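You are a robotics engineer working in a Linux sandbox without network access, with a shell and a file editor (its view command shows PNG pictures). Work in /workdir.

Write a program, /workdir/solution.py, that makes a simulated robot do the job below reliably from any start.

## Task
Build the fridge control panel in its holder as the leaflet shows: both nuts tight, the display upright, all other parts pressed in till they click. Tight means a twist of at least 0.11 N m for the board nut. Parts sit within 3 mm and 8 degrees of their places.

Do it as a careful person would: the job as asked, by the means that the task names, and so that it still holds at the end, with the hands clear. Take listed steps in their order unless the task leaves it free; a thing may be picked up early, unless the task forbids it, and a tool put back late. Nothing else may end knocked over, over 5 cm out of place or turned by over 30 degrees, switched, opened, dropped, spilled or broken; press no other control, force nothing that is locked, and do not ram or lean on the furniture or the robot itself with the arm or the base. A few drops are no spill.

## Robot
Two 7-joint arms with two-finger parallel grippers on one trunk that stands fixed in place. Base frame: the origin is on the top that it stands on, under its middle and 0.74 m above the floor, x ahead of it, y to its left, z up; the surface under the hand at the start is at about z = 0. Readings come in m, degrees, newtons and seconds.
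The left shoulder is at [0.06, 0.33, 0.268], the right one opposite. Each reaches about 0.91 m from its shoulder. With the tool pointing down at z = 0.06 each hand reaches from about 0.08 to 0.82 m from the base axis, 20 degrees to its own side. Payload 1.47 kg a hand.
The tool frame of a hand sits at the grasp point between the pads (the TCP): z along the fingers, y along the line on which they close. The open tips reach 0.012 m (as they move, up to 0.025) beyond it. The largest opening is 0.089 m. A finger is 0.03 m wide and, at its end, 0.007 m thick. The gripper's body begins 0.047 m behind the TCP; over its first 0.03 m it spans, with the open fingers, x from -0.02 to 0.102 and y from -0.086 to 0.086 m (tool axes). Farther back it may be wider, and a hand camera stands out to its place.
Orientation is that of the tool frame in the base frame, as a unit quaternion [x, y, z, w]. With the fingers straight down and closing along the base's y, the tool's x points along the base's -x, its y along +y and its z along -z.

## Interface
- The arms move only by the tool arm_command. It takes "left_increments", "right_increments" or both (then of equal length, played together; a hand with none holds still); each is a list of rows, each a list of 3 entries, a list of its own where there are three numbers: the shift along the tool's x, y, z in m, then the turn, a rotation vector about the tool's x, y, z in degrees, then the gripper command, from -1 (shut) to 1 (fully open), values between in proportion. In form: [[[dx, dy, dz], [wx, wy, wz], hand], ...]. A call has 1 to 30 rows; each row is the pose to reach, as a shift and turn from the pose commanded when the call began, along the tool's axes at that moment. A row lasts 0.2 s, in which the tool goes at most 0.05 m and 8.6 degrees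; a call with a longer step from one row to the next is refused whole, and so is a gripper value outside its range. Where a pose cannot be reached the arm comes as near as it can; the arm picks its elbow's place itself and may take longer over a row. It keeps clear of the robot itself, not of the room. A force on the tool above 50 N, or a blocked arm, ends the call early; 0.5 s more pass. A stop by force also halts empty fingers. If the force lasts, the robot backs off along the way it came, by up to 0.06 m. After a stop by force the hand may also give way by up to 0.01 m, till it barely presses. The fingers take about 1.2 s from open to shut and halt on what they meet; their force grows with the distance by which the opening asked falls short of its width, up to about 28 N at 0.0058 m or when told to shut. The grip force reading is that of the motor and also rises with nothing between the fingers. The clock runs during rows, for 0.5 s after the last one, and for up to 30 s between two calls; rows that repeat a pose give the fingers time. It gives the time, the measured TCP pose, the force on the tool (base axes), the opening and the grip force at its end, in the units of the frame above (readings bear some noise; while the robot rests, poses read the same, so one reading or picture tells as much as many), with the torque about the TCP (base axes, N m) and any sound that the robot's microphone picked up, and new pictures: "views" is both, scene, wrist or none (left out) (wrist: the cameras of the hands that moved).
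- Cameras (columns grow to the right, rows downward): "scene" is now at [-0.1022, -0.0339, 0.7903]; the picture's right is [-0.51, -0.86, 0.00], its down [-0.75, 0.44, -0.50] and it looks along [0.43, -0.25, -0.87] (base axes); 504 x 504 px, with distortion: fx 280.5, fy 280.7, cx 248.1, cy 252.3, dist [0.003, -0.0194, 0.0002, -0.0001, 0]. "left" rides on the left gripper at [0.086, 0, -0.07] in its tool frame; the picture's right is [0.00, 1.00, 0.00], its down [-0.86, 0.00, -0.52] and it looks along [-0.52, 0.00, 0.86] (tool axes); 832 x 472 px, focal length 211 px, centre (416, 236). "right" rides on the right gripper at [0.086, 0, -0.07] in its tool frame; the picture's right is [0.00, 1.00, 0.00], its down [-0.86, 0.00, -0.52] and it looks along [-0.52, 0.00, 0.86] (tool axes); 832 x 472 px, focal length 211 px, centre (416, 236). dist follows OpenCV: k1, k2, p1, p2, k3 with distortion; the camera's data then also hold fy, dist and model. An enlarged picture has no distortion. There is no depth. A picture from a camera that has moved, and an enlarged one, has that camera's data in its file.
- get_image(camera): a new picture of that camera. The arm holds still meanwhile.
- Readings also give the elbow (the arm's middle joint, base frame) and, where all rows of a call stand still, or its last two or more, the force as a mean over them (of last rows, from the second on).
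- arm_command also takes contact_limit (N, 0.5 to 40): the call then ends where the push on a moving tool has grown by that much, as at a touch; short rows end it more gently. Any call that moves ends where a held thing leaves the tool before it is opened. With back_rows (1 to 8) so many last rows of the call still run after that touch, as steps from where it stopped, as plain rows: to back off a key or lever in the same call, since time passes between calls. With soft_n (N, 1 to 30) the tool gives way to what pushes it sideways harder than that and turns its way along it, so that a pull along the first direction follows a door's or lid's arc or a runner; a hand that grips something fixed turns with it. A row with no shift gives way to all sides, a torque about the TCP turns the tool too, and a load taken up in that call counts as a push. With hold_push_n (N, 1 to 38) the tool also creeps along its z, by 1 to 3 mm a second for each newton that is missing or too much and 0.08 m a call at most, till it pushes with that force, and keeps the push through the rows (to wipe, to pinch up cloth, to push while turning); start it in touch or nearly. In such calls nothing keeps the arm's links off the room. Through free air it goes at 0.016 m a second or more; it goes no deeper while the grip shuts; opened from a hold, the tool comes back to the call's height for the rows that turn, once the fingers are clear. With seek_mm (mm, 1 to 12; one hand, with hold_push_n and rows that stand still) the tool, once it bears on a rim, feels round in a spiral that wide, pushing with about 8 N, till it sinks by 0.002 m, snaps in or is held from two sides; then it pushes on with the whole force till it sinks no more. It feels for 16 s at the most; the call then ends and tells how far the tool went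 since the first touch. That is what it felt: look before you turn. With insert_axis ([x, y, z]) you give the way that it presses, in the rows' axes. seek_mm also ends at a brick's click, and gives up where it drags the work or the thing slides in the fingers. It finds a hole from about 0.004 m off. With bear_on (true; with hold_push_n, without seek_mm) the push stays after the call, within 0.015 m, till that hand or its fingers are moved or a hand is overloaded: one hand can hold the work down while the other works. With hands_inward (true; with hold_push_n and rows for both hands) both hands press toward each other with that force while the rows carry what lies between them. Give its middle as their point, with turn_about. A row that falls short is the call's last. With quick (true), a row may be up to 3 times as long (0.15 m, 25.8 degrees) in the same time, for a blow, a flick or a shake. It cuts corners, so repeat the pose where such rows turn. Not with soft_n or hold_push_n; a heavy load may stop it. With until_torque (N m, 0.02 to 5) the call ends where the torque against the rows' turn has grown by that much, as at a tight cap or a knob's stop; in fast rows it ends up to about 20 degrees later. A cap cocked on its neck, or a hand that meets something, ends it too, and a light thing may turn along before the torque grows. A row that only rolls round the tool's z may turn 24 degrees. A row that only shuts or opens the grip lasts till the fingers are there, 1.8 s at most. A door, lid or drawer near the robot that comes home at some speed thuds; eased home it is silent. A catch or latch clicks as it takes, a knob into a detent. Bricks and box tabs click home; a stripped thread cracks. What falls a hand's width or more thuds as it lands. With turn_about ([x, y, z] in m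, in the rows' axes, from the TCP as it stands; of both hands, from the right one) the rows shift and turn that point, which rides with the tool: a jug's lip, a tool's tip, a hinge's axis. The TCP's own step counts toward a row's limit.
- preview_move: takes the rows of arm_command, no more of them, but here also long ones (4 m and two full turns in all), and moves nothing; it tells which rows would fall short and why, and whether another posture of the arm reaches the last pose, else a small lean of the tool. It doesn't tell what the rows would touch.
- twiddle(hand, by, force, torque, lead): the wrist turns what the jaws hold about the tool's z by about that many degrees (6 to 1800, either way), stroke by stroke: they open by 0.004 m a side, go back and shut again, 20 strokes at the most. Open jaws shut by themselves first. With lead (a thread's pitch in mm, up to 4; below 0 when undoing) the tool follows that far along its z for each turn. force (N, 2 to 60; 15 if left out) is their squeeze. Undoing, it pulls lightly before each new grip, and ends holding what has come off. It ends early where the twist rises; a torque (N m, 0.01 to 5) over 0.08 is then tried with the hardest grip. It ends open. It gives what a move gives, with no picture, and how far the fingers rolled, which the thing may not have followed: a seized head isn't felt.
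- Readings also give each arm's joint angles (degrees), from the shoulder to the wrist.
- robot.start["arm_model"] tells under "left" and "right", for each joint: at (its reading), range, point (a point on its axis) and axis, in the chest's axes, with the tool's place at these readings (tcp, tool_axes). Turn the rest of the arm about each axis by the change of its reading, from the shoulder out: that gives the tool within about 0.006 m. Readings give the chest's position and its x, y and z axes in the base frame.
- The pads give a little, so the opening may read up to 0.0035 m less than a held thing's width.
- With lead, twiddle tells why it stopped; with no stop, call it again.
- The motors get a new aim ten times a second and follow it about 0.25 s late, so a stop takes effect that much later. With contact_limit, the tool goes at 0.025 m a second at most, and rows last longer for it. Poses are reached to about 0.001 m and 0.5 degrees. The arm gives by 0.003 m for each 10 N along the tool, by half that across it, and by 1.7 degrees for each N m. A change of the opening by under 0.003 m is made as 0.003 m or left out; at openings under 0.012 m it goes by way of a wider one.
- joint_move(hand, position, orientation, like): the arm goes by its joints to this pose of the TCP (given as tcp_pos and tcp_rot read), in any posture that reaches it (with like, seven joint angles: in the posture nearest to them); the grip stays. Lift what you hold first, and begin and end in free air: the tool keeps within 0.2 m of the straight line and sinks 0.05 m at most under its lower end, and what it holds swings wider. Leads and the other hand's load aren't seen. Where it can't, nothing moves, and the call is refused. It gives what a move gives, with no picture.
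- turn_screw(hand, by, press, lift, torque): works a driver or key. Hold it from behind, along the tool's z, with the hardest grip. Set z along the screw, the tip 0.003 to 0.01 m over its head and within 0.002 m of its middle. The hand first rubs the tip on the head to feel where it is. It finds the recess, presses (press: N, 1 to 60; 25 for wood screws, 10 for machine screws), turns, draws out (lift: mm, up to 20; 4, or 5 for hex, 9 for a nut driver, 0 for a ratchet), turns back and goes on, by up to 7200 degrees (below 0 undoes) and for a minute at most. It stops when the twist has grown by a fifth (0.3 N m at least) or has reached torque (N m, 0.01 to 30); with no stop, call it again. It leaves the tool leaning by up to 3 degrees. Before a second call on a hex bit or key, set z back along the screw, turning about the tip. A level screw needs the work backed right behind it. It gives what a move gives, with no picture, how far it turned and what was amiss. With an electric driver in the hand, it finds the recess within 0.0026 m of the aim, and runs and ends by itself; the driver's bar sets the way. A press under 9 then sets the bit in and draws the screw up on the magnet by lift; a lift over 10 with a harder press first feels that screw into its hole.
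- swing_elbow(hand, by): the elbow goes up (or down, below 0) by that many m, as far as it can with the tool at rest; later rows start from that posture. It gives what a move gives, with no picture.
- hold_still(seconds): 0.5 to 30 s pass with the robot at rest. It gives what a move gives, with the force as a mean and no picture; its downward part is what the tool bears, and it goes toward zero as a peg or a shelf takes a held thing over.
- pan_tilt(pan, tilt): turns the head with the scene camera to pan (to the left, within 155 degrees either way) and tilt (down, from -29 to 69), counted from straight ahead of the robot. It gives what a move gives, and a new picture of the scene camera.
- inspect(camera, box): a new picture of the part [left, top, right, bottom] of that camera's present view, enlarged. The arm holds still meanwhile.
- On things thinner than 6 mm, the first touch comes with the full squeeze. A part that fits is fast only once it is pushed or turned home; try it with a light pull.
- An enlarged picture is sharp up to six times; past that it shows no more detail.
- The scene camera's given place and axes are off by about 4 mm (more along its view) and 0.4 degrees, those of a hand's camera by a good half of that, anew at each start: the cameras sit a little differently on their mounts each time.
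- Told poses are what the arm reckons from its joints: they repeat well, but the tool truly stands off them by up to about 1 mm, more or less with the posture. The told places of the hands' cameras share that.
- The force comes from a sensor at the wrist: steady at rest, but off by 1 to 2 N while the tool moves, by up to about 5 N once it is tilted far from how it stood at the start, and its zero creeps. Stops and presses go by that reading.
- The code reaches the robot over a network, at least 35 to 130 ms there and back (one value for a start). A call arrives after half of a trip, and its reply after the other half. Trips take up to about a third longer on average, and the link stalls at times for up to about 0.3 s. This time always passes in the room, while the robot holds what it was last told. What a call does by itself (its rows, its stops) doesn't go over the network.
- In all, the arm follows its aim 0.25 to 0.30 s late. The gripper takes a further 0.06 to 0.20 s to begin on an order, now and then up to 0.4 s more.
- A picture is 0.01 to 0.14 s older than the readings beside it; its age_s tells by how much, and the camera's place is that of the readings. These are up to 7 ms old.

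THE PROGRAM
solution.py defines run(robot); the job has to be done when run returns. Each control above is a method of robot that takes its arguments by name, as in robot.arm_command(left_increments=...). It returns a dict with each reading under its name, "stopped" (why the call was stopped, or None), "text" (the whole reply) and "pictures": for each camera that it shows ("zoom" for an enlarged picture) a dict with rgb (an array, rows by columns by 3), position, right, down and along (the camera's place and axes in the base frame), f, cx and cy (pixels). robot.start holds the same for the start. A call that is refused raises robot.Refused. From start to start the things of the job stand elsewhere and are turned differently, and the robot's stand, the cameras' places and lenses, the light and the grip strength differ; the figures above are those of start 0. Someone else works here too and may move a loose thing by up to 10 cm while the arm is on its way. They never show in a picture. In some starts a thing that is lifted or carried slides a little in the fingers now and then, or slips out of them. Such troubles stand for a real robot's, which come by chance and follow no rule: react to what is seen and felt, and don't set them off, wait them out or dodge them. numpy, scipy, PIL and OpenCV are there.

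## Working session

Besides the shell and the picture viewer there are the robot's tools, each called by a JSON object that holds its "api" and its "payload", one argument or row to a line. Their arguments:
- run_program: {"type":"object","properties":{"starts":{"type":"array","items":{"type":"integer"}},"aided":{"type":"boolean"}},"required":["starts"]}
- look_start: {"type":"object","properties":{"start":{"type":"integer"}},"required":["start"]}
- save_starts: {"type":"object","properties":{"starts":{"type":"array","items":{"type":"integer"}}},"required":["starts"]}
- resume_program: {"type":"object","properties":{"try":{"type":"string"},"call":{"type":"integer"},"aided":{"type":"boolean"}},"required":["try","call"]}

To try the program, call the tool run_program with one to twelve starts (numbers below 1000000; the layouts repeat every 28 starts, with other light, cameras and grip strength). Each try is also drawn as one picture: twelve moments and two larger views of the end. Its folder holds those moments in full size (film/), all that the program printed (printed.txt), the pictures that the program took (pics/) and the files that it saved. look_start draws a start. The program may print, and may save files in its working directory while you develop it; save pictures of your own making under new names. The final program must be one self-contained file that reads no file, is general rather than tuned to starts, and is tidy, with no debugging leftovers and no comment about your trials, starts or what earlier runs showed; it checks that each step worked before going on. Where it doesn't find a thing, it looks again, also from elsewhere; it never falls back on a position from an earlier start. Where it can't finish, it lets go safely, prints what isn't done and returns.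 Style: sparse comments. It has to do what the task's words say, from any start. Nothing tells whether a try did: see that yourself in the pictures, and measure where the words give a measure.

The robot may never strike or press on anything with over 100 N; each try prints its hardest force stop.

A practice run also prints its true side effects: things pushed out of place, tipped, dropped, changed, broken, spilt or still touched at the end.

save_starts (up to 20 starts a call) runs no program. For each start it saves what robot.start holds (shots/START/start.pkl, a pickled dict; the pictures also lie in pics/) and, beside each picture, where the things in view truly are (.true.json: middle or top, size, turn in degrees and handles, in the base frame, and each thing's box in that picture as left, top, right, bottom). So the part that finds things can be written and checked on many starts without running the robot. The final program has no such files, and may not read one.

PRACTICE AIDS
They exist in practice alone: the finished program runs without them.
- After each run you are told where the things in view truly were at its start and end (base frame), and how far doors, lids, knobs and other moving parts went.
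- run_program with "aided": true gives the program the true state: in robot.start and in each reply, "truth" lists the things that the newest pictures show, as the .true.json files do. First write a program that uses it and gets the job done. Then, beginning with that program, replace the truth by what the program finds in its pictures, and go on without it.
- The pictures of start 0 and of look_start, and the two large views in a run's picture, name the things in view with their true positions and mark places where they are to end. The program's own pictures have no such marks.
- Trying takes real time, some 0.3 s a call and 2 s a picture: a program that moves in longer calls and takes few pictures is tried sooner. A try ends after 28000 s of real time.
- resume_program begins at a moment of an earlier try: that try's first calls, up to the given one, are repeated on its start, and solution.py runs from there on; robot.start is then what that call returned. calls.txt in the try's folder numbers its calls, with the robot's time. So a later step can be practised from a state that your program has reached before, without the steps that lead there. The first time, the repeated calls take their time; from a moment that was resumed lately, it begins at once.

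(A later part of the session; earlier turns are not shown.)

```bash
cd /workdir && cat src/00_head.py src/20_kinematics.py src/25_space.py src/30_arm.py
```

```text
"""Builds the fridge control panel: board, nuts, fuse, buzzer, relay, display, cover, key caps."""
import copy
import itertools
from dataclasses import dataclass

import cv2
import numpy as np
from scipy.optimize import minimize
from scipy.sparse.csgraph import dijkstra
from scipy.spatial.transform import Rotation

MM = 0.001
EX, EY, EZ = np.eye(3)


class Trouble(Exception):
    """A step did not work; it may be tried again."""


class Refusal(Trouble):
    """The robot did not take a call."""


class NoWay(Trouble):
    """An arm cannot get to a place."""


class GiveUp(Exception):
    """The job cannot be finished."""


# ---------------------------------------------------------------- geometry

def turn(vector):
    return Rotation.from_rotvec(vector).as_matrix()


def turn_vector(matrix):
    return Rotation.from_matrix(matrix).as_rotvec()


def unit(vector):
    return vector / np.linalg.norm(vector, axis=-1, keepdims=True)


def wrap(angle, period=2 * np.pi):
    return (angle + period / 2) % period - period / 2


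class Pose:
    def __init__(self, p=(0, 0, 0), R=None):
        self.p = np.array(p, float)
        self.R = np.eye(3) if R is None else np.array(R, float)

    @staticmethod
    def flat(x, y, z, yaw):
        return Pose((x, y, z), turn(EZ * yaw))

    def __matmul__(self, other):
        return Pose(self.p + self.R @ other.p, self.R @ other.R)

    def __call__(self, points):
        return np.asarray(points) @ self.R.T + self.p

    def inv(self):
        return Pose(-self.R.T @ self.p, self.R.T)

    def shifted(self, by):
        return Pose(self.p + by, self.R)

    def nudged(self, step):
        return Pose(self.p + step[:3], turn(step[3:6]) @ self.R)

    def step_to(self, other):
        return np.r_[other.p - self.p, turn_vector(other.R @ self.R.T)]

    @property
    def yaw(self):
        return np.arctan2(self.R[1, 0], self.R[0, 0])

    @property
    def tilt(self):
        return np.arccos(np.clip(self.R[2, 2], -1, 1))




# ---------------------------------------------------------------- the arms' reach and their clearance

ARM_BALLS = np.array([  # link, centre from the shoulder with all joints at zero, radius
    (0, 0, 0, -.262, .063), (0, 0, 0, -.23, .06), (0, 0, 0, -.185, .056), (0, 0, 0, -.13, .052), (1, 0, 0, -.07, .052), (1, 0, 0, 0, .058),
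    (1, 0, .04, 0, .055), (2, 0, .09, 0, .052), (2, 0, .1, .06, .042), (2, 0, .09, .12, .048), (2, 0, .04, .125, .052),
    (2, 0, 0, .135, .055), (2, 0, 0, .185, .048), (3, 0, 0, .235, .048), (3, 0, 0, .293, .05),
    (3, .0525, 0, .293, .053), (3, .0525, -.04, .293, .05), (4, .0525, -.068, .293, .052), (4, .02, -.072, .345, .046),
    (4, -.025, -.068, .4, .052), (4, -.025, -.035, .405, .05), (4, -.025, 0, .405, .053), (4, -.025, 0, .46, .043),
    (5, -.025, 0, .51, .043), (5, -.025, -.02, .555, .043), (5, -.025, -.05, .595, .037), (5, -.025, -.05, .6355, .045),
    (6, -.025, 0, .6355, .045), (6, -.065, 0, .6355, .046), (6, -.101, 0, .635, .046), (6, -.101, 0, .67, .043)])
HAND_BALLS = np.array([  # in the tool frame
    (0, 0, -.17, .052), (0, 0, -.13, .042), (0, .018, -.095, .036), (0, -.018, -.095, .036), (0, .027, -.065, .024),
    (0, -.027, -.065, .024), (0, 0, -.065, .024), (-.043, 0, -.099, .027), (.091, 0, -.082, .021), (.06, 0, -.102, .012)])


def tip_depth(opening):
    """How far the finger tips reach beyond the TCP."""
    return np.sqrt(0.055 ** 2 - ((opening - 0.018) / 2) ** 2) - 0.0299


def hand_balls(opening):
    finger = [(x, .0035, -z, .0035) for x in (-.0115, -.0033, .005, .0132) for z in (.0035, .009)]
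    finger += [(x, .0055, -z, .0055) for x in (-.0095, .001, .0112) for z in (.016, .024, .032)]
    finger += [(0, .011, -.046, .013), (0, .022, -.057, .013), (0, .03, -.068, .013)]
    finger = np.array(finger) + [0, opening / 2, tip_depth(opening), 0]
    return np.vstack([HAND_BALLS, finger, finger * [1, -1, 1, 1]])


def tool_down(yaw, lean=(0, 0)):
    """Fingers down and closing along the heading yaw + 90 degrees; the camera lies toward yaw.

    lean: by how much the wrist leans toward the base's x and y, in radians.
    """
    return turn([-lean[1], lean[0], 0]) @ turn(EZ * yaw) @ np.diag([1.0, -1, -1])


class Chain:
    """Kinematics of one arm, for many postures at once."""

    def __init__(self, start, side):
        model = start['arm_model'][side]
        chest = Pose(start['chest position'], np.array(start['chest axes']).T)
        self.points, self.axes = chest(model['point']), unit(np.array(model['axis']) @ chest.R.T)
        self.tool = chest @ Pose(model['tcp'], Rotation.from_matrix(np.array(model['tool_axes']).T).as_matrix())
        self.limits = np.radians(model['range']).T + [[0.04], [-0.04]]
        self.limits[1, 3] += 0.03
        self.zero = np.radians(model['at'])
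        R, p = (v[0] for v in self.links(np.zeros((1, 7))))
        self.shoulder = self.points[1]
        self.link = ARM_BALLS[:, 0].astype(int)
        self.centres = np.einsum('nji,nj->ni', R[self.link], self.shoulder + ARM_BALLS[:, 1:4] - p[self.link])

    def links(self, q):
        turns = turn(((q - self.zero)[..., None] * self.axes).reshape(-1, 3)).reshape(len(q), 7, 3, 3)
        R, p = np.empty((len(q), 8, 3, 3)), np.zeros((len(q), 8, 3))
        R[:, 0] = np.eye(3)
        for j, point in enumerate(self.points):
            R[:, j + 1] = R[:, j] @ turns[:, j]
            p[:, j + 1] = p[:, j] + R[:, j] @ point - R[:, j + 1] @ point
        return R, p

    def tcp(self, q):
        R, p = self.links(q)
        return R[:, 7] @ self.tool.p + p[:, 7], R[:, 7] @ self.tool.R

    def balls(self, q):
        R, p = self.links(q)
        centres = np.einsum('knij,nj->kni', R[:, self.link], self.centres) + p[:, self.link]
        return np.concatenate([centres, np.broadcast_to(ARM_BALLS[:, 4:], (len(q), len(self.link), 1))], 2)

    def reach(self, q, position, rotation, rounds=4):
        """Postures near q for the tool poses, what they miss by, and the way in which the elbow is free."""
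        for count in range(rounds + 1):
            R, p = self.links(q)
            tcp = R[:, 7] @ self.tool.p + p[:, 7]
            miss = np.c_[position - tcp, 0.3 * turn_vector(rotation @ (R[:, 7] @ self.tool.R).transpose(0, 2, 1))]
            axes = np.einsum('knij,nj->kni', R[:, :7], self.axes)
            points = np.einsum('knij,nj->kni', R[:, :7], self.points) + p[:, :7]
            rates = np.concatenate([np.cross(axes, tcp[:, None] - points), 0.3 * axes], 2)
            if count == rounds:
                return q, np.linalg.norm(miss, axis=1), np.linalg.svd(rates)[0][:, :, 6]
            step = (rates @ np.linalg.solve(rates.transpose(0, 2, 1) @ rates + 2e-5 * np.eye(6), miss[..., None]))[..., 0]
            q = np.clip(q + step * 0.5 / np.maximum(np.abs(step).max(1, keepdims=True), 0.5), *self.limits)


@dataclass
class Block:
    """A box to keep clear of."""
    pose: Pose
    half: np.ndarray

    @staticmethod
    def between(low, high, frame=Pose()):
        return Block(frame @ Pose(np.add(low, high) / 2), np.subtract(high, low) / 2)

    def balls(self, radius):
        counts = np.ceil(self.half / radius).astype(int)
        axes = [np.linspace(-1, 1, n + (n > 1)) * max(h - radius, 0) for h, n in zip(self.half, counts)]
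        centres = self.pose(list(itertools.product(*axes)))
        return np.c_[centres, np.full(len(centres), radius)]


def block_gaps(balls, blocks):
    """For each ball, its gap to the nearest block."""
    flat = balls.reshape(-1, 4)
    low, high = flat[:, :3].min(0), flat[:, :3].max(0)
    gaps = np.full(len(flat), 0.2)
    for block in blocks:
        extent = np.abs(block.pose.R) @ block.half + 0.12
        if (block.pose.p + extent > low).all() and (block.pose.p - extent < high).all():
            beyond = np.abs((flat[:, :3] - block.pose.p) @ block.pose.R) - block.half
            outside = np.maximum(beyond, 0)
            distance = np.sqrt(np.einsum('ij,ij->i', outside, outside))
            inside = distance == 0
            distance[inside] = beyond[inside].max(1)
            gaps = np.minimum(gaps, distance - flat[:, 3])
    return gaps.reshape(balls.shape[:-1])


def ball_gaps(a, b):
    products = a[..., :3] @ np.swapaxes(b[..., :3], -1, -2)
    squares = (a[..., :3] ** 2).sum(-1)[..., None] + (b[..., :3] ** 2).sum(-1)[..., None, :] - 2 * products
    return (np.sqrt(np.maximum(squares, 0)) - a[..., 3:] - b[..., None, :, 3]).min((-1, -2))


class Space:
    """The free space of one arm with a given hand opening and load."""
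    WEIGHTS = np.array([1, 1, 0.8, 0.8, 0.5, 0.5, 0.2])

    def __init__(self, chain, room, things, other, opening, load=None, air=0.0):
        self.chain, self.room, self.things, self.other, self.air = chain, room, things, other, air
        self.hand = hand_balls(opening) if load is None else np.vstack([hand_balls(opening), load])
        self.margin = np.where(np.arange(len(self.hand)) < len(HAND_BALLS), 0.006, 0.0025)

    def hand_at(self, position, rotation):
        centres = np.einsum('kij,nj->kni', rotation, self.hand[:, :3]) + position[:, None]
        return np.concatenate([centres, np.broadcast_to(self.hand[:, 3:], (*centres.shape[:2], 1))], 2)

    def hand_clearance(self, position, rotation):
        hand = self.hand_at(position, rotation)
        return (block_gaps(hand, self.room + self.things) - self.margin).min(1) - self.air

    def arm_clearance(self, q):
        arm, hand, link = self.chain.balls(q), self.hand_at(*self.chain.tcp(q)), self.chain.link
        body = hand[:, :len(HAND_BALLS)]
        return np.min([block_gaps(arm[:, link >= 2], self.room).min(1) - 0.014,
                       ball_gaps(np.concatenate([arm, body], 1), self.other) - 0.022,
                       ball_gaps(hand, self.other) - 0.004 - self.air,
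                       ball_gaps(hand, arm[:, link <= 3]) - 0.004 - self.air,
                       ball_gaps(body, arm[:, link <= 3]) - 0.022,
                       ball_gaps(arm[:, link >= 5], arm[:, link <= 2]) - 0.022,
                       ball_gaps(arm[:, link == 4], arm[:, link <= 1]) - 0.008,
                       ball_gaps(body, arm[:, link == 4]) - 0.008], 0)

    def clearance(self, q):
        return np.minimum(self.arm_clearance(q), self.hand_clearance(*self.chain.tcp(q)))

    def strain(self, q):
        """How awkward postures are: near things, near joint limits, or with the elbow far out."""
        slack = np.minimum(q - self.chain.limits[0], self.chain.limits[1] - q)
        return ((np.maximum(0.03 - self.arm_clearance(q), 0) / 0.02) ** 2
                + (np.maximum(0.3 - slack, 0) ** 2).sum(1) * 6 + 0.1 * np.sin(q[:, 4]) ** 2 + 0.02 * q[:, 2] ** 2)

    def eased(self, q, position, rotation, steps=(0.12,)):
        """Postures for the tool poses near q, with the elbow swung to where it has more room."""
        q, miss, free = self.chain.reach(q, position, rotation)
        for step in steps:
            tries = np.clip(q + np.array([0, step, -step])[:, None, None] * free, *self.chain.limits).reshape(-1, 7)
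            tries, miss, free = self.chain.reach(tries, np.tile(position, (3, 1)), np.tile(rotation, (3, 1, 1)), 2)
            best = (self.strain(tries) + 2000 * miss).reshape(3, -1).argmin(0) * len(q) + np.arange(len(q))
            q, miss, free = tries[best], miss[best], free[best]
        return q, miss < 0.3 * MM

    def postures(self, poses, near):
        """Sound postures for the tool poses, and the index of the pose that each one reaches."""
        chain, none = self.chain, (np.zeros((0, 7)), np.zeros(0, int))
        position, rotation = np.array([pose.p for pose in poses]), np.array([pose.R for pose in poses])
        index = np.flatnonzero(self.hand_clearance(position, rotation) > 0) if poses else []
        if not len(index):
            return none
        seeds = [(out, lean, -out, 2.3, roll, pitch, 0)
                 for out, lean in ((0, 0), (-1, 0.4), (1, 0.4), (-1, -0.5), (1, -0.5))
                 for roll, pitch in ((0, 0.7), (2.6, -0.5), (-2.6, -0.5))]
        q, index = np.tile(np.vstack([seeds, near]), (len(index), 1)), np.repeat(index, len(seeds) + 1)
        position, rotation = position[index], rotation[index]
        offset = position - chain.shoulder
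        q[:, 0] += np.arctan2(offset[:, 1], offset[:, 0]) * chain.axes[0, 2]
        q[len(seeds)::len(seeds) + 1] = near
        for rounds in (0, 3, 3):
            q = chain.reach(q, position, rotation, rounds)[0]
            left = chain.tcp(q)[1].transpose(0, 2, 1) @ rotation
            roll = np.arctan2(left[:, 1, 0] - left[:, 0, 1], left[:, 0, 0] + left[:, 1, 1])
            q[:, 6] = np.clip(wrap(q[:, 6] + roll * np.sign(chain.axes[6] @ chain.tool.R[:, 2])), *chain.limits[:, 6])
        q, miss, _ = chain.reach(q, position, rotation, 6)
        near_enough = miss < 0.01
        if not near_enough.any():
            return none
        q, reached = self.eased(q[near_enough], position[near_enough], rotation[near_enough], (0.3, 0.3, 0.15))
        sound = reached & (self.clearance(q) > 0)
        return q[sound], index[near_enough][sound]

    def can_roll(self, q, angle):
        """Whether the wrist can roll both ways by an angle."""
        free = np.abs(q[:, 6]) + angle < self.chain.limits[1, 6]
        for share in (-1, -0.6, 0.6, 1):
            free &= self.clearance(q + np.eye(7)[6] * angle * share) > 0
        return free

    def approaches(self, poses, height, near, roll=0.0):
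        """Postures from which the hand can sink by height onto tool poses, their strain, and the poses' indices."""
        q, index = self.postures(poses, near)
        if not len(q):
            return q, np.zeros(0), index
        strain, sound = self.strain(q), self.can_roll(q, roll)
        position, rotation = self.chain.tcp(q)
        for share in (1 / 3, 2 / 3, 1):
            q, miss, _ = self.chain.reach(q, position + EZ * height * share, rotation)
            sound &= (miss < 0.3 * MM) & (self.clearance(q) > 0)
        return q[sound], np.maximum(strain, self.strain(q))[sound], index[sound]

    def distance(self, a, b):
        return np.linalg.norm((a - b) * self.WEIGHTS, axis=-1)

    def passable(self, a, b, least=0.0):
        count = int(self.distance(a, b) / 0.025) + 2
        q = a + np.linspace(0, 1, count + 1)[1:, None] * (b - a)
        return all(self.clearance(part).min() >= least for part in (q[::-6], q))

    def waypoints(self, start, goal):
        """Postures with the hand on and above the straight line between two postures."""
        share, rise = (v.reshape(-1, 1) for v in np.meshgrid(np.linspace(0, 1, 5), (0, 0.02, 0.06, 0.14)))
        ends = self.chain.tcp(np.array([start, goal]))[0]
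        q = start + share * (goal - start)
        q, reached = self.eased(q, ends[0] + share * (ends[1] - ends[0]) + rise * EZ, self.chain.tcp(q)[1], (0.2, 0.1))
        return q[reached & (self.clearance(q) > 0)]

    def route(self, start, goal, generator):
        """Postures from start to goal with free straight joint moves between them, or None."""
        least = min(0.0, self.clearance(np.array([start, goal])).min() - 0.5 * MM)
        if self.passable(start, goal, least):
            return [goal]
        nodes = np.vstack([start, goal, self.waypoints(start, goal)])
        blocked, free = {(0, 1)}, set()
        for scatter in (0, 0.1, 0.2, 0.35, 0.5, 0.8):
            share = np.clip(generator.uniform(-0.2, 1.2, (200, 1)), 0, 1)
            fresh = start + share * (goal - start) + generator.normal(0, scatter, (200, 7))
            fresh = np.clip(fresh, *self.chain.limits)
            nodes = np.vstack([nodes, fresh[self.clearance(fresh) > 0.008][:60 if scatter else 0]])
            lengths = self.distance(nodes[:, None], nodes) + 0.15
            for _ in range(40):
                for i, j in blocked:
                    lengths[i, j] = lengths[j, i] = 0
                before = dijkstra(lengths ** 1.3, indices=1, return_predecessors=True)[1]
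                if before[0] < 0:
                    break
                path = [0]
                while path[-1] != 1:
                    path.append(before[path[-1]])
                for edge in zip(path, path[1:]):
                    if edge not in free and not self.passable(*nodes[list(edge)], least if min(edge) < 2 else 0.0):
                        blocked.add(edge)
                        break
                    free.add(edge)
                else:
                    return list(nodes[path[1:]])
        return None


# ---------------------------------------------------------------- driving an arm

FULL_OPENING = 0.0887
MOUNT_SPREAD = np.array([3, 3, 6, 5, 5, 5]) * MM


def straight(start, end, step=0.04, angle=0.12):
    """Evenly spaced poses after start, up to end."""
    change = start.step_to(end)
    count = int(max(np.linalg.norm(change[:3]) / step, np.linalg.norm(change[3:]) / angle)) + 1
    return [start.nudged(change * k / count) for k in range(1, count + 1)]


class Link:
    """The robot and its newest readings."""

    def __init__(self, robot):
        self.robot, self.readings, self.sounds = robot, dict(robot.start), []

    def call(self, name, **arguments):
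        try:
            reply = getattr(self.robot, name)(**arguments)
        except self.robot.Refused as refusal:
            raise Refusal(f'{name} was refused: {refusal}') from None
        self.readings.update(reply)
        if reply.get('heard'):
            self.sounds.append(str(reply['heard']))
        return reply


class Arm:
    def __init__(self, link, side):
        self.link, self.side = link, side
        self.chain = Chain(link.robot.start, side)
        self.grip = self.opening
        self.first = link.robot.start['pictures'][side]
        self.eye = self.tool.inv() @ camera_pose(self.first)
        self.mount, self.tint = np.zeros(6), np.ones(3)

    def reading(self, name):
        return np.array(self.link.readings[f'{self.side}_{name}'])

    @property
    def tool(self):
        return Pose(self.reading('tcp_pos'), Rotation.from_quat(self.reading('tcp_rot')).as_matrix())

    @property
    def joints(self):
        return np.radians(self.reading('joint angles'))

    @property
    def opening(self):
        return float(self.reading('opening'))

    def view(self, picture):
        tool = camera_pose(picture) @ self.eye.inv()
        screens = [(hand_screen(self.opening), tool), (Balls(self.chain.balls(self.joints[None])[0]), Pose())]
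        return View(picture, self.mount, self.tint, tool, screens)

    def enlarge(self, low, high):
        """A new picture that holds a box of the whole view."""
        size = np.array(self.first['rgb'].shape[1::-1])
        low, high = np.clip([low, high], 0, size)
        half = size / 2 * max(((high - low) / size).max(), 1 / 6)
        middle = np.clip((low + high) / 2, half, size - half)
        box = np.rint(np.r_[middle - half, middle + half]).astype(int).tolist()
        return self.view(self.link.call('inspect', camera=self.side, box=box)['pictures']['zoom'])

    def look(self, points):
        pixels = View(self.first).project(points, self.tool @ self.eye @ Pose().nudged(self.mount))
        return self.enlarge(pixels.min(0), pixels.max(0))

    def calibrate(self):
        """Finds how the camera sits on its mount from the sight of the fingers; tells whether it did."""
        sights = []
        for opening in (0.02, 0.05, FULL_OPENING):
            self.set_grip(opening)
            view = self.look(self.tool([(x, y, z) for x, z in ((-0.016, 0.03), (0.016, -0.015)) for y in (-0.06, 0.06)]))
            view.screens = []
            sights.append((view, finger_shape(self.opening), lambda x, view: (view.tool, view.mounted(x))))
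        search = [(5 * MM, MM), (5 * MM, MM), (12 * MM, 2 * MM)] + [(0, 1)] * 3
        fit = fit_edges(sights, np.zeros(6), MOUNT_SPREAD, search, np.array([1.2, 0.8, 0.5, 0.4, 0.3]) * MM)
        if fit.score > 0.4:
            self.mount = fit.x
        return fit.score > 0.4

    def balls(self):
        hand = hand_balls(self.opening)
        return np.vstack([self.chain.balls(self.joints[None])[0], np.c_[self.tool(hand[:, :3]), hand[:, 3]]])

    def command(self, rows, **options):
        """rows: a shift, a turn in degrees and an opening, in the tool's axes."""
        rows = [[np.array(shift, float).tolist(), np.array(degrees, float).tolist(),
                 float(np.clip(2 * opening / FULL_OPENING - 1, -1, 1))] for shift, degrees, opening in rows]
        return self.link.call('arm_command', **{f'{self.side}_increments': rows}, **options)

    def play(self, poses, **options):
        """Runs through tool poses, which count from the measured pose."""
        steps = [self.tool.inv() @ pose for pose in poses]
        return self.command([(step.p, np.degrees(turn_vector(step.R)), self.grip) for step in steps], **options)

    def move(self, pose, step=0.02, **options):
        distance = np.linalg.norm(pose.p - self.tool.p)
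        return self.play(straight(self.tool, pose, max(step, distance / 29)), **options)

    def settle(self, pose):
        """Goes to a pose as closely as the motors' steps allow."""
        for _ in range(4):
            self.move(pose)
            miss = np.abs(self.tool.step_to(pose))
            if miss[:2].max() < 0.6 * MM and miss[2] < MM and miss[3:].max() < 0.0055:
                return
        if miss[:3].max() > 2 * MM:
            raise Trouble(f'the {self.side} hand does not get to its place')

    def shift(self, by, step=0.02, **options):
        return self.move(self.tool.shifted(by), step, **options)

    def sink(self, depth, step=0.002, limit=4):
        """Goes down by depth or till it touches; returns how far it stopped short."""
        goal = self.tool.p[2] - depth
        self.shift(-EZ * depth, step, contact_limit=limit)
        return self.tool.p[2] - goal

    def rest(self, rows=2, **options):
        return self.play([self.tool] * rows, **options)

        self.grip = opening
        self.rest(3)

    def swing(self, posture):
        """Goes to a posture by the joints."""
        position, rotation = (v[0] for v in self.chain.tcp(posture[None]))
        reply = self.link.call('joint_move', hand=self.side, position=position.tolist(),
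                               orientation=Rotation.from_matrix(rotation).as_quat().tolist(),
                               like=np.degrees(posture).tolist())
        if reply['stopped']:
            raise Trouble(f'the {self.side} arm was stopped on its way')
```

```bash
cd /workdir && cat src/35_pilot.py src/40_bench.py src/14_kinds.py src/15_find.py
```

```text
@dataclass(eq=False)
class Thing:
    """pose is None while its place is not known; fitted tells that it is part of the panel."""
    kind: Kind
    pose: Pose = None
    fitted: bool = False

    def blocks(self, pose=None):
        posts = [(0, *self.kind.size), *self.kind.posts]
        return [Block((pose or self.pose) @ Pose((x * MM, 0, size[2] * MM / 2)), np.array(size) * MM / 2) for x, *size in posts]


class Pilot:
    """Moves the arms clear of the room, the things on the bench and each other."""

    def __init__(self, robot):
        self.link = Link(robot)
        self.left, self.right = Arm(self.link, 'left'), Arm(self.link, 'right')
        self.random = np.random.default_rng(1)
        self.room, self.things = [], []

    def known(self, skip=()):
        return [thing for thing in self.things if thing.pose and thing not in skip]

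    def other(self, arm):
        return self.left if arm is self.right else self.right

    def space(self, arm, skip=(), opening=None, load=None, air=0.0):
        """The arm's free space; with air, it is for travel and keeps above what may lie about unseen."""
        blocks = [block for thing in self.known(skip) for block in thing.blocks()]
        blocks += [Block.between((0.13, -2, 0), (2, 2, 0.022))] * bool(air)
        return Space(arm.chain, self.room, blocks, self.other(arm).balls(), arm.opening if opening is None else opening, load, air)

    def drive(self, arm, space, postures, check):
        """Goes through postures; tells whether the way stayed free."""
        for posture in postures:
            begin = arm.joints
            count = int(space.distance(begin, posture) / 0.6) + 1
            for k in range(1, count + 1):
                aim = begin + (posture - begin) * k / count
                if not space.passable(arm.joints, aim, min(0, *space.clearance(np.array([arm.joints, aim]))) - 3 * MM):
                    return False
                arm.swing(aim)
                check()
        return True

    def travel(self, arm, space, goals, check=lambda: None):
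        """Goes to the first of the postures to which there is a way; returns its index."""
        tried = []
        for index, goal in enumerate(goals):
            if len(tried) < 5 and all(space.distance(goal, before) > 0.3 for before in tried):
                tried.append(goal)
                for _ in range(3):
                    route = space.route(arm.joints, goal, self.random)
                    if route is None:
                        break
                    try:
                        if self.drive(arm, space, route, check):
                            return index
                    except Refusal:
                        break
        raise NoWay(f'there is no free way for the {arm.side} arm')

    def go(self, arm, poses):
        """Takes the empty hand to one of the tool poses."""
        space = self.space(arm, air=0.008)
        postures = space.postures(poses, arm.joints)[0]
        if not len(postures):
            raise Trouble(f'a place is out of reach of the {arm.side} arm')
        self.travel(arm, space, postures[np.argsort(space.strain(postures) + 0.5 * space.distance(postures, arm.joints))])


# ---------------------------------------------------------------- getting to know the bench

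POLE = Block.between((-0.15, -0.04, 0), (0.01, 0.04, 0.9))
LOOKOUTS = [  # x, distance from the wall, z, heading, lean
    (0.28, 0.2, 0.28, 180, 0.35), (0.28, 0.5, 0.28, 180, 0.35), (0.41, 0.5, 0.28, 180, 0), (0.41, 0.2, 0.28, 180, 0),
    (0.42, 0.3, 0.22, 90, 0), (0.42, 0.42, 0.22, -90, 0), (0.27, 0.55, 0.22, 90, 0), (0.27, 0.2, 0.22, 0, 0),
    (0.27, 0.4, 0.22, -90, 0)]
FUSE_IN_REST = Pose((0, 0, 11.8 * MM))


class Bench(Pilot):
    """What stands where."""

    def __init__(self, robot):
        super().__init__(robot)
        self.holder, self.board, self.cover, self.fuse_rest, self.fuse, self.display, self.relay, self.buzzer = self.things = [
            Thing(kind) for kind in (HOLDER, BOARD, COVER, FUSE_REST, FUSE, DISPLAY, RELAY, BUZZER)]
        self.nuts, self.caps = [Thing(NUT), Thing(NUT)], [Thing(kind) for kind in CAPS]
        self.things[-1:-1] = self.nuts + self.caps
        self.holder.fitted = True
        self.wall = self.leaflet = self.clutter = None
        self.active = self.left

    @property
    def area(self):
        return (0.03, self.wall + 0.005), (0.64, self.wall + 0.75)

    def furnish(self):
        """Sets the room's blocks; what has not been seen yet counts as taken."""
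        self.room = [Block.between((-1, -2, -1), (2, 2, -0.002)), Block.between((-2, -3, -1), (2, self.wall, 2)), POLE]
        if self.leaflet is None:
            self.room += [Block.between((0.56, -2, 0), (2, 2, 2)), Block.between((0.13, -2, 0), (2, 2, 0.16))]
            return
        beyond = self.area[1][1]
        self.room += [Block.between((-0.215, 0, -0.06), (0.215, 0.31, 0.002), self.leaflet @ LEAFLET_LEAN),
                      Block.between((self.leaflet.p[0] + 0.15, -2, 0), (2, 2, 2)),
                      Block.between((0.15, beyond + 0.02, 0), (2, 2, 0.16)),
                      Block.between((self.leaflet.p[0] - 0.02, beyond - 0.02, 0), (2, 2, 0.3))]

    def prepare(self):
        self.wall = find_wall(self.right.view(self.right.first))
        if self.wall is None:
            self.wall = find_wall(self.right.enlarge((0, 0), (500, 280)))
        if self.wall is None:
            raise GiveUp('the edge of the bench is not in sight')
        self.furnish()
        for arm in (self.left, self.right):
            arm.tint = bench_tint(arm.view(arm.first), self.wall)
            if not arm.calibrate():
                self.go(arm, [Pose(arm.tool.p + (0, 0.03, 0.02), tool_down(np.pi, (0.4, 0)))])
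                if not arm.calibrate():
                    raise GiveUp(f'the {arm.side} camera does not show its fingers')
        self.use(self.right)
        self.survey()

    def park(self, arm):
        ys = (0.33,) if arm is self.left else (self.wall + 0.13, self.wall + 0.18)
        self.go(arm, [Pose((x, y, 0.42), tool_down(np.pi)) for x in (0.33, 0.42) for y in ys])

    def use(self, arm):
        if arm is not self.active:
            self.park(self.active)
            self.active = arm

    def lookouts(self, near=None):
        """Pictures of the bench from above, those from near a point first."""
        self.use(self.right)
        self.right.set_grip(FULL_OPENING)
        poses = [Pose((x, self.wall + y, z), tool_down(np.radians(heading), (lean, 0))) for x, y, z, heading, lean in LOOKOUTS]
        if near is not None:
            poses[:4] = sorted(poses[:4], key=lambda pose: np.linalg.norm(pose.p[:2] - near[:2]))
        for pose in poses:
            try:
                self.go(self.right, [pose, pose.shifted((0.03, 0, 0.03))])
            except Trouble:
                continue
            yield self.right.enlarge((156, 0), (676, 295)).behind([(Balls(np.vstack([POLE.balls(0.04), self.left.balls()])), Pose())])

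    def screened(self, views, margin=4, skip=()):
        """The views without the leaflet and the things that are known."""
        screens = [(thing.kind.screen(margin), thing.pose) for thing in self.known(skip)]
        if self.leaflet:
            screens.append((Shape().solid(rectangle(0, 150, 430, 300), 0, 300), self.leaflet))
        return [view.behind(screens) for view in views]

    def detect(self, views, thing, least):
        if thing is self.fuse and self.fuse_rest.pose:
            pose, fit = refine(views, FUSE, self.fuse_rest.pose @ FUSE_IN_REST, 2.5 * MM)
            if fit.score > 0.4:
                thing.pose = pose
                return
        pose, worth = find(self.screened(views, skip=self.things if thing.kind.long else ()), thing.kind, *self.area)
        if worth > least:
            thing.pose = pose

    def survey(self):
        views = []
        for view in self.lookouts():
            views.append(view)
            if len(views) < 4:
                continue
            if not self.holder.pose:
                self.detect(views, self.holder, 0.25)
                if not self.holder.pose:
                    continue
            self.leaflet = self.leaflet or find_leaflet(views[2:], self.holder.pose)
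            for thing in self.things:
                if not thing.pose:
                    self.detect(views, thing, 0.2 if thing.kind.long else 0.28)
            if self.leaflet and all(thing.pose for thing in self.things):
                break
        if not self.leaflet:
            raise GiveUp('the holder or the leaflet is not in sight')
        self.clutter = Clutter(self.screened(views, 8), *self.area)
        self.furnish()

    def search(self, thing, near=None):
        """Looks for a thing that is not where it was."""
        wanted = [self.fuse_rest, thing] if thing is self.fuse else [thing]
        for each in wanted:
            each.pose = None
        views = []
        for view in self.lookouts(near):
            views.append(view)
            for each in wanted:
                if not each.pose and len(views) > each.kind.long:
                    self.detect(views, each, 0.4 if len(views) < 4 else 0.2)
            if thing.pose:
                return
        raise GiveUp(f'the {thing.kind.name} is nowhere to be seen')

    def close_view(self, arm, points, skip):
        """A picture of points, without what other things hide."""
        near = [thing for thing in self.known(skip) if thing.kind.long or np.linalg.norm(thing.pose.p - points[0]) < 0.2]
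        return arm.look(points).behind([(thing.kind.shape, thing.pose) for thing in near])

    def free_spots(self, thing, count):
        """Bare places of the bench near a thing, where the right hand works with ease."""
        low, high = self.area
        spots = ground(np.arange(0.12, 0.48, 0.01), np.arange(low[1] + 0.07, high[1] - 0.05, 0.01), 0).reshape(-1, 3)
        blocks = self.room[1:] + [block for other in self.known([thing]) for block in other.blocks()]
        gaps = np.minimum(self.clutter.gap(spots), block_gaps(np.c_[spots + EZ * MM, np.zeros(len(spots))], blocks))
        gaps -= thing.kind.size[0] * MM / 2
        radius, stretch = (np.linalg.norm((spots - arm.chain.shoulder)[:, :2], axis=1) for arm in (self.right, self.active))
        cost = np.linalg.norm(spots - thing.pose.p, axis=1) + 8 * np.maximum(0.035 - gaps, 0)
        cost += 5 * np.maximum(0.27 - radius, 0) + 5 * np.maximum(stretch - 0.6, 0)
        chosen = []
        for index in np.argsort(cost):
            if len(chosen) < count and gaps[index] > 0.012 and all(np.linalg.norm(spots[index] - spot) > 0.035 for spot in chosen):
                chosen.append(spots[index])
        return chosen


def hue_of(rgb):
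    """Hue in degrees from red toward yellow, and saturation."""
    red, green, blue = np.moveaxis(rgb / (rgb.sum(-1, keepdims=True) + 15), -1, 0)
    across, along = (red + green) / 2 - blue, 0.866 * (red - green)
    return np.degrees(np.arctan2(across, along)), np.hypot(across, along)


def coloured(hue, width, strong, too_strong=9.0):
    def likeness(rgb, _cell):
        found, saturation = hue_of(rgb)
        match = np.exp(-(wrap(found - hue, 360) / width) ** 2 - (saturation / too_strong) ** 4)
        return match * np.clip(1.4 * saturation / strong - 0.4, 0, 1)
    return likeness


def black(rgb, cell):
    light = rgb.mean(2) + 5
    around = cv2.morphologyEx(light, cv2.MORPH_CLOSE, np.ones((int(0.02 / cell) * 2 + 1,) * 2))
    return np.clip(np.log(around / light) / 0.7 - 0.15, 0, 1) * np.clip(2 - hue_of(rgb)[1] / 0.09, 0, 1)


def cream(rgb, _cell):
    hue, saturation = hue_of(rgb)
    return np.clip(saturation * np.sin(np.radians(hue)) / 0.035, -1, 1.3) * np.exp(-(saturation / 0.08) ** 4)


def digits(rgb, cell):
    dark = black(rgb, cell)
    return np.minimum(dark + 2 * cv2.blur(dark, (9, 9)) * coloured(140, 30, 0.08)(rgb, cell), 1)


def white(rgb, _cell):
    light = rgb.mean(2) + 5
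    around = cv2.morphologyEx(light, cv2.MORPH_OPEN, np.ones((7, 7)))
    return np.clip(np.log(light / around) / 0.3, 0, 1) * np.clip(2 - hue_of(rgb)[1] / 0.04, 0, 1)


@dataclass(eq=False)
class Kind:
    """A sort of thing; all lengths are in mm.

    turns: in how many ways it looks the same, 0 if round. rim: the wall of a hollow thing.
    grip: the width between the pads, their place along it, and the height of their tips.
    """
    name: str
    shape: Shape
    size: tuple
    likeness: object
    turns: int = 0
    grip: tuple = None
    rim: float = 0.0
    foot: float = 0.0
    posts: tuple = ()

    @property
    def long(self):
        return self.size[0] > 100

    @property
    def height(self):
        return self.size[2] * MM

    @property
    def width(self):
        return self.grip[0] * MM

    def corners(self, more=0.0):
        length, width = np.array(self.size[:2]) * MM / 2 + more
        return np.array(list(itertools.product((-length, length), (-width, width), (0, self.height))))

    def screen(self, more):
        return Shape().solid(rectangle(0, 0, self.size[0] + 2 * more, self.size[1] + 2 * more), -1, self.size[2] + more / 2)


HOLDER = Kind('holder', holder_shape(), (342, 78, 20), coloured(50, 20, 0.07, 0.2), 1, rim=8,
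              posts=((0, 310, 47, 26), (-138, 6, 6, 39), (138, 6, 6, 39)))
BOARD = Kind('board', board_shape(), (300, 42, 2), coloured(177, 22, 0.1), 1, (30.1, 4, 3), foot=12,
             posts=((78, 64, 12, 26), (-98, 41, 14, 14), (-18, 114, 30, 7)))
COVER = Kind('cover', cover_shape(), (320, 56, 34), cream, 1, (56, 0, 21))
FUSE_REST = Kind('fuse rest', fuse_rest_shape(), (50, 30, 14), coloured(50, 20, 0.07, 0.18), 2)
FUSE = Kind('fuse', fuse_shape(), (32, 6.2, 6), white, 2, (6.2, 0, -0.5))
DISPLAY = Kind('display', display_shape(), (48, 24, 18), digits, 1, (24, 0, 8))
RELAY = Kind('relay', relay_shape(), (20, 20, 18), coloured(-104, 9, 0.2), 4, (20, 0, 8))
BUZZER = Kind('buzzer', round_shape(16, 17, -BRIGHT), (16, 16, 17), black, 0, (16, 0, 8))
NUT = Kind('nut', nut_shape(), (20, 20, 11), coloured(71, 9, 0.2), 0, (20, 0, 3))
CAPS = [Kind(f'{name} cap', round_shape(15, 16, colour), (15, 15, 16), likeness, 0, (15, 0, 8.5))
        for name, colour, likeness in (('orange', ORANGE, coloured(52, 11, 0.25)), ('blue', BLUE, coloured(-117, 9, 0.2)),
                                       ('green', GREEN, coloured(150, 18, 0.16)))]
PLATE, LEAFLET = plate_shape(), leaflet_shape()
STUD = Shape(1.0).prism(circle(0, 0, 5.1, 24), 0, 10.3, -GREEN, foot=False, bevel=0.2).done()
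STEM = Shape(1.0).patch(circle(0, 0, 5, 24), 0, BRIGHT).done()
NUT_PAIR = Shape(1.0).add(NUT.shape, Pose((STUDS[0] * MM, 0, 28.5 * MM))).add(NUT.shape, Pose((STUDS[1] * MM, 0, 28.5 * MM))).done()
HALF_TURN = Pose(R=turn(EZ * np.pi))


# ---------------------------------------------------------------- finding things on the bench

def ground(xs, ys, z):
    return np.stack([*np.meshgrid(xs, ys, indexing='ij'), np.full((len(xs), len(ys)), z)], -1)


def bench_tint(view, wall):
    points = ground(np.arange(0.1, 0.5, 0.005), np.arange(wall + 0.03, wall + 0.65, 0.005), 0)
    return grey_tint(view.sample(view.project(points))[view.shows(points)])


def find_wall(view):
    """The y of the foot of the wall on the right: a long straight step from light to dark."""
    ys = np.arange(-0.3, -0.95, -0.002)
    points = ground(np.arange(0, 0.56, 0.01), ys, 0)
    light, seen = np.log(view.sample(view.project(points)).mean(2) + 8), view.shows(points)
    seen = seen[:, :-5] & seen[:, 5:]
    votes = (np.clip((light[:, :-5] - light[:, 5:]) / 0.2, 0, 1) * seen).sum(0)
    long = np.flatnonzero(votes > np.maximum(0.8 * seen.sum(0), 24))
    return ys[long[0]] - 0.012 if len(long) else None


def find_leaflet(views, holder):
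    """The foot of the leaflet, which stands behind the holder."""
    search = [(0.021, 0.003), (0.045, 0.003), (0.14, 0.02)]
    fits = [fit_pose(views, LEAFLET, Pose.flat(holder.p[0] + x, holder.p[1] + y, 0, -np.pi / 2), spread=(0.05, 0.1, 0.2),
                     search=search, reach=(3 * MM, 2 * MM))
            for x in (0.18, 0.22, 0.26) for y in (-0.085, 0, 0.085)]
    pose, fit = max(fits, key=lambda found: found[1].score)
    return pose if fit.score > 0.3 else None


def plan(views, xs, ys, z, measure, frame=Pose()):
    """A measure of the colours on a level plane of a frame, as a mean over the views that see each spot."""
    points = frame(ground(xs, ys, z))
    total, weights = np.zeros((2, len(xs), len(ys)), np.float32)
    for view in views:
        weight = cv2.resize(view.shows(points[::3, ::3]).astype(np.float32), (len(ys), len(xs)))
        weight /= ((points - view.camera.p) ** 2).sum(-1) ** 2
        total += weight * measure(view.sample(view.project(points)), xs[1] - xs[0])
        weights += weight
    return total / (weights + 1e-6)


def stencil(kind, yaw, cell):
    """Positive on a thing's footprint, negative round it."""
    half = np.array(kind.size[:2]) / 2
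    span = int((np.hypot(*half) + 14) * MM / cell)
    local = ground(*[np.arange(-span, span + 1) * cell / MM] * 2, 0) @ turn(EZ * yaw)
    beyond = (np.abs(local[..., :2]) - half).max(-1) if kind.turns else np.linalg.norm(local, axis=-1) - half[0]
    core = (beyond < 0) & (beyond > -(kind.rim or 99))
    ring = ((beyond > 5) & (beyond < 12)) | ((kind.rim > 0) & (beyond < -kind.rim - 6))
    return (core / core.sum() - ring / ring.sum()).astype(np.float32)


def candidates(views, kind, low, high, count):
    """Poses at which the views show a patch of the thing's colour and size, with their strength."""
    cell = (3 if kind.long else 2) * MM
    xs, ys = np.arange(low[0], high[0], cell), np.arange(low[1], high[1], cell)
    fused = plan(views, xs, ys, kind.foot * MM + kind.height * (0.8 if kind.long else 0.5), kind.likeness)
    yaws = np.radians(np.arange(0, 180 / max(kind.turns / 2, 1), 2 if kind.long else 15) if kind.turns else [0])
    scores = np.array([cv2.filter2D(fused, -1, stencil(kind, yaw, cell), borderType=cv2.BORDER_CONSTANT) for yaw in yaws])
    best = scores.max(0)
    for _ in range(count):
        i, j = np.unravel_index(best.argmax(), best.shape)
        if best[i, j] < 0.12:
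            return
        yield Pose.flat(xs[i], ys[j], 0, yaws[scores[:, i, j].argmax()]), best[i, j]
        best[np.hypot(*np.meshgrid(xs - xs[i], ys - ys[j], indexing='ij')) < 0.3 * sum(kind.size[:2]) * MM + 0.008] = 0


def propped(views, kind, pose):
    """Lifts and pitches a long thing till its colour matches in all views."""
    weights = stencil(kind, 0, 3 * MM)
    xs, used = (np.arange(len(weights)) - len(weights) // 2) * 3 * MM, weights.any(0)

    def posed(x):
        return pose @ Pose(x[:3] * 0.012, turn(EZ * x[3] * 0.07) @ turn(EY * x[4] * 0.07))

    def mismatch(x):
        return -(plan(views, xs, xs[used], kind.height, kind.likeness, posed(x)) * weights[:, used]).sum()

    simplex = np.vstack([np.zeros(5), np.eye(5)]) + [0, 0, 1, 0, 0]
    return posed(minimize(mismatch, simplex[0], method='Nelder-Mead', options={'initial_simplex': simplex, 'xatol': 0.03}).x)


def refine(views, kind, pose, slack):
    """Fits a thing that lies within slack of a pose."""
    if not kind.long:
        search = [(slack, 0.7 * MM)] * 2 + [(min(40 * slack, 0.2) * bool(kind.turns), 0.04)]
        return fit_pose(views, kind.shape, pose, spread=(2 * slack, 2 * slack, 0.2 if kind.turns else 1e-6), search=search)
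    free, spread = (FREE, (0.02, 0.02, 0.01, 0.15, 0.05, 0.05)) if kind is BOARD else (FLAT, (0.02, 0.02, 0.05))
    spans = {0: (2 * slack, MM), 1: (slack, MM), 5: (5 * slack, 0.006)}
    return fit_pose(views, kind.shape, pose, free, spread, [spans.get(axis, (0, 1)) for axis in free], Pose.flat(*pose.p, pose.yaw),
                    reach=np.array([2, 1.2, 0.7, 0.5]) * MM)


def lies(kind, pose):
    """The ways in which a thing may lie on a patch."""
    yaws = {1: (0, np.pi), 4: (0, 0.4, 0.8, 1.2)}.get(kind.turns, [0])
    rolls = (0, 0.35, -0.35) if kind is BOARD else [0]
    return [pose @ Pose(R=turn(EZ * yaw) @ turn(EX * roll)) for yaw in yaws for roll in rolls]


def best_fit(views, kind, poses, slack):
    return max((refine(views, kind, pose, slack) for pose in poses), key=lambda pair: pair[1].score + 0.3 * pair[1].share(MARK))


def find(views, kind, low, high):
    """The pose of the best match for a kind of thing, and how good it is."""
    found, worth = None, 0.0
    for pose, strength in candidates(views, kind, low, high, 5):
        if strength * 0.9 > worth:
            if kind is BOARD:
                pose = propped(views, kind, pose)
            pose, fit = best_fit(views, kind, lies(kind, pose), 5 * MM)
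            if fit.score > 0.4 and strength * fit.score > worth:
                found, worth = pose, strength * fit.score
    return found, worth


class Clutter:
    """How far each spot of the bench is from anything that does not look like bare bench."""
    CELL = 3 * MM

    def __init__(self, views, low, high):
        def odd(rgb, _cell):
            light = np.log(rgb.mean(2) + 10)
            return np.clip(np.maximum(hue_of(rgb)[1] / 0.04, np.abs(light - cv2.blur(light, (7, 7))) / 0.07) - 1, 0, 1)

        self.low = np.array(low)
        share = plan(views, np.arange(low[0], high[0], self.CELL), np.arange(low[1], high[1], self.CELL), 0.004, odd)
        taken = cv2.morphologyEx((share > 0.45).astype(np.uint8), cv2.MORPH_OPEN, np.ones((2, 2)))
        self.gaps = cv2.distanceTransform(1 - taken, cv2.DIST_L2, 5) * self.CELL

    def gap(self, points):
        cells = np.clip(np.rint((points[..., :2] - self.low) / self.CELL).astype(int), 0, np.subtract(self.gaps.shape, 1))
        return self.gaps[cells[..., 0], cells[..., 1]]
```

```bash
cd /workdir && cat dev/spy.py dev/logwrap.py dev/rp.py; cat /tmp/n2.py; ls runs | tail -30
```

```text
# ---- dev trace
import sys as _sys, time as _time
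np.set_printoptions(precision=1,suppress=True,linewidth=200)
_TR=open('trace.txt','w'); _S={'b':None,'truth':[],'n':0,'t':0}
_NAMES={'holder':'panel back plate','board':'circuit board','cover':'panel cover','display':'number display','nut':'board nut','orange cap':'orange key cap','blue cap':'blue key cap','green cap':'green key cap'}
def _say(*a): print(f"{_S['n']:4d} t{_S['t']:.0f}",*a,file=_TR,flush=True)
def _truth(kind,pose):
    ts=[t for t in _S['truth'] if t['name']==_NAMES.get(kind.name,kind.name)]
    if not ts: return ''
    c=pose((0,0,.013 if kind is BOARD else kind.height/2)); t=min(ts,key=lambda t:np.linalg.norm(c-t['centre']))
    ey=wrap(np.degrees(pose.yaw)-t['yaw'],360/kind.turns) if kind.turns and 'yaw' in t else 0
    return f" TRUE err{(c-t['centre'])*1e3} yaw{ey:.1f} tilt{t.get('tilt')} z{t.get('foot_top_z')}"
_call=Link.call
def _c(s,name,**k):
    _S['n']+=1
    if _S['n']>1100 or _S['t']>2200: raise SystemError('dev budget')
    try: r=_call(s,name,**k)
    except Refusal as e: _say('REFUSED',str(e)[:300]); raise
    _S['t']=r.get('time',_S['t'])
    if r.get('truth'): _S['truth']=r['truth']
    if r.get('stopped') and 'as was asked' not in r['stopped'] and 'torque grew' not in r['stopped']: _say('STOP',name,r['stopped'][:200])
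    if r.get('heard'): _say('HEARD',r['heard'])
    for l in r.get('text','').split('\n'):
        if any(w in l for w in ('leant','fell short','falls short','bumped','touched','slid','slip')): _say('TEXT',l[:200])
    return r
Link.call=_c
_fp=fit_pose
def fit_pose(views,shape,pose,*a,**k):
    p,f=_fp(views,shape,pose,*a,**k); who=_sys._getframe(1).f_code.co_name
    if who in ('measure_plate','measure_hold','aim'):
        kind=[q for q in (BOARD,COVER,FUSE,DISPLAY,RELAY,BUZZER,NUT,*CAPS) if q.shape is shape]; d=pose.step_to(p)
        _say('  fit',who,kind[0].name if kind else 'pin/plate',f's{f.score:.2f} n{f.count} d{d[:3]@Pose.flat(0,0,0,pose.yaw).R*1e3} r{np.degrees(d[3:]@Pose.flat(0,0,0,pose.yaw).R)}',_truth(kind[0],p) if kind else '')
    return p,f
def _wrap(cls,name,show):
    f=getattr(cls,name)
    def g(s,*a,**k):
        try: r=f(s,*a,**k)
        except Exception as e:
            if not getattr(e,'_said',0): e._said=1; _say('RAISE',name,type(e).__name__,e)
            raise
        if show: _say(name,show(s,r,*a))
        return r
    setattr(cls,name,g)
_bf=best_fit
def best_fit(views,kind,poses,slack):
    p,f=_bf(views,kind,poses,slack)
    if _sys._getframe(1).f_code.co_name!='find': _say('  best',kind.name,f's{f.score:.2f} m{f.share(MARK):.2f} n{f.count} d{(p.p-poses[0].p)*1e3} tilt{np.degrees(p.tilt):.1f}',_truth(kind,p))
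    return p,f
_rf=refine
def refine(views,kind,pose,slack):
    p,f=_rf(views,kind,pose,slack)
    if _sys._getframe(1).f_code.co_name=='confirm': _say('  refine',kind.name,f's{f.score:.2f} n{f.count} d{(p.p-pose.p)*1e3} tilt{np.degrees(p.tilt):.1f}',_truth(kind,p))
    return p,f
_wrap(Bench,'survey',lambda s,r:' '.join(f"{t.kind.name}{t.pose.p*1e3 if t.pose else None}" for t in s.things)+f' wall{s.wall:.3f} leaflet{s.leaflet.p*1e3}')
_wrap(Bench,'search',lambda s,r,t,*a:f'{t.kind.name} {t.pose.p*1e3}'+_truth(t.kind,t.pose))
_wrap(Handler,'take',lambda s,r,t,*a:f'== {t.kind.name} {s.active.side} o{s.active.opening*1e3:.1f} lean{180-np.degrees(s.active.tool.tilt):.0f} q{np.degrees(s.active.joints).round()}')
_wrap(Handler,'put_down',lambda s,r,*a:'')
_wrap(Handler,'recover',None)
_wrap(Builder,'touch',lambda s,r,*a:f'{r*1e3:.1f}')
_wrap(Builder,'push',lambda s,r,*a:f"{r} {a}")
_wrap(Builder,'screw',lambda s,r,*a:f"{r}")
_wrap(Builder,'fit',None)
_wrap(Builder,'build',None)
_wrap(Arm,'sink',lambda s,r,*a:f"{r*1e3:.1f} of {a[0]*1e3:.0f} F{s.reading('contact_force')}")
_st=Builder.stroke
def _stroke(s,sweep,pace,torque,*a):
    r=_st(s,sweep,pace,torque,*a); b=_S.get('turn',0); _S['turn']=b+sweep; m=s.active.reading('moment')[2]; z=''
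    if _S['truth'] and (r or pace<5 or b//700!=(b+sweep)//700):
        s.active.look(s.active.tool(NUT.corners(.02))); z=min((t for t in _S['truth'] if t['name']=='board nut'),key=lambda t:np.linalg.norm(s.active.tool.p-t['centre']),default={}); z=(z.get('foot_top_z'),z.get('tilt'))
    if r or pace<5 or z: _say('stroke',sweep,pace,torque,r,'sum',_S['turn'],'Mz',m,z)
    return r
Builder.stroke=_stroke
_sc=Builder.screw
def _screw(s,*a): _S['turn']=0; return _sc(s,*a)
Builder.screw=_screw
class Logged:
    def __init__(s,robot):
        s._r=robot; s.start=robot.start; s.Refused=robot.Refused; s.log=[('start',{},s._strip(robot.start))]
    def _strip(s,r):
        o={k:v for k,v in r.items() if k!='pictures'}
        o['pictures']={c:{a:b for a,b in p.items() if a!='rgb'} for c,p in (r.get('pictures') or {}).items()}
        return o
    def __getattr__(s,n):
        f=getattr(s._r,n)
        def g(**kw):
            try: r=f(**kw)
            except s.Refused as e:
                s.log.append((n,kw,{'refused':str(e)})); raise
            s.log.append((n,kw,s._strip(r))); return r
        return g
_run=run
def run(robot):
    import pickle
    L=Logged(robot)
    try: _run(L)
    finally: pickle.dump(L.log,open('log.pkl','wb'))
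# replay helper: B,L=replay('019_start2') runs prepare() on the logged replies; view(B,L,k) gives the view of call k
from common import *
class Fake:
    class Refused(Exception): pass
    def __init__(s,L): s.L=L; s.start=L[0][2]; s.k=0
    def __getattr__(s,n):
        def g(**kw):
            if n=='inspect':
                s.k+=1
                while s.L[s.k][0]!='inspect': s.k+=1
                last=[r for _,_,r in s.L[:s.k] if 'right_tcp_pos' in r][-1]
                return {**last,**s.L[s.k][2]}
            j=s.k+1
            while s.L[j][0]!='inspect': j+=1
            return {**[r for _,_,r in s.L[:j] if 'right_tcp_pos' in r][-1],'stopped':None}
        return g
def replay(d):
    f=f'/tmp/rp_{d}.pkl'; L=loadlog('/workdir/runs/'+d)
    for c,p in L[0][2]['pictures'].items():
        if 'rgb' not in p: p['rgb']=np.asarray(Image.open(glob.glob(f'/workdir/runs/{d}/pics/*_{c}.png')[0]).convert('RGB')) if glob.glob(f'/workdir/runs/{d}/pics/*_{c}.png') else np.zeros((472,832,3),np.uint8)
    B=Builder(Fake(L)); B.go=lambda *a:None
    B.prepare()
    return B,L
def view(B,L,k):
    while L[k][0]!='inspect': k-=1
    B.link.readings.update([r for _,_,r in L[:k] if 'right_tcp_pos' in r][-1])
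    return getattr(B,L[k][1]['camera']).view(L[k][2]['pictures']['zoom'])
def truth(L,k,name):
    return [t for t in [r for _,_,r in L[:k+1] if r.get('truth')][-1]['truth'] if t['name']==name]
import sys; sys.path.insert(0,'dev')
from common import *
d=sys.argv[1]; a,b=int(sys.argv[2]),int(sys.argv[3])
L=loadlog('runs/'+d,False)
for i,(n,kw,r) in enumerate(L):
    if a<=i<=b:
        if 'right_tcp_pos' not in r: print(i,n); continue
        print(i,n,{k:v for k,v in kw.items() if 'incre' not in k and k not in('position','orientation','like')},len(kw.get('right_increments',[])),'t%.1f'%r['time'],np.array(r['right_tcp_pos'])*1e3,'F',np.array(r['right_contact_force']),'M',np.array(r['right_moment']),'o%.1f'%(r['right_opening']*1e3),'q7',r['right_joint angles'][6],(r['stopped'] or '')[:40],r.get('heard'))
018_start29
018_start30
018_start31
018_start32
018_start33
018_start34
018_start35
018_start36
018_start37
018_start38
018_start39
019_start1
019_start11
019_start2
019_start20
019_start25
019_start6
020_start1
020_start2
020_start56
020_start59
020_start6
020_start63
020_start69
020_start70
020_start73
020_start75
020_start80
020_start82
021_start70
```

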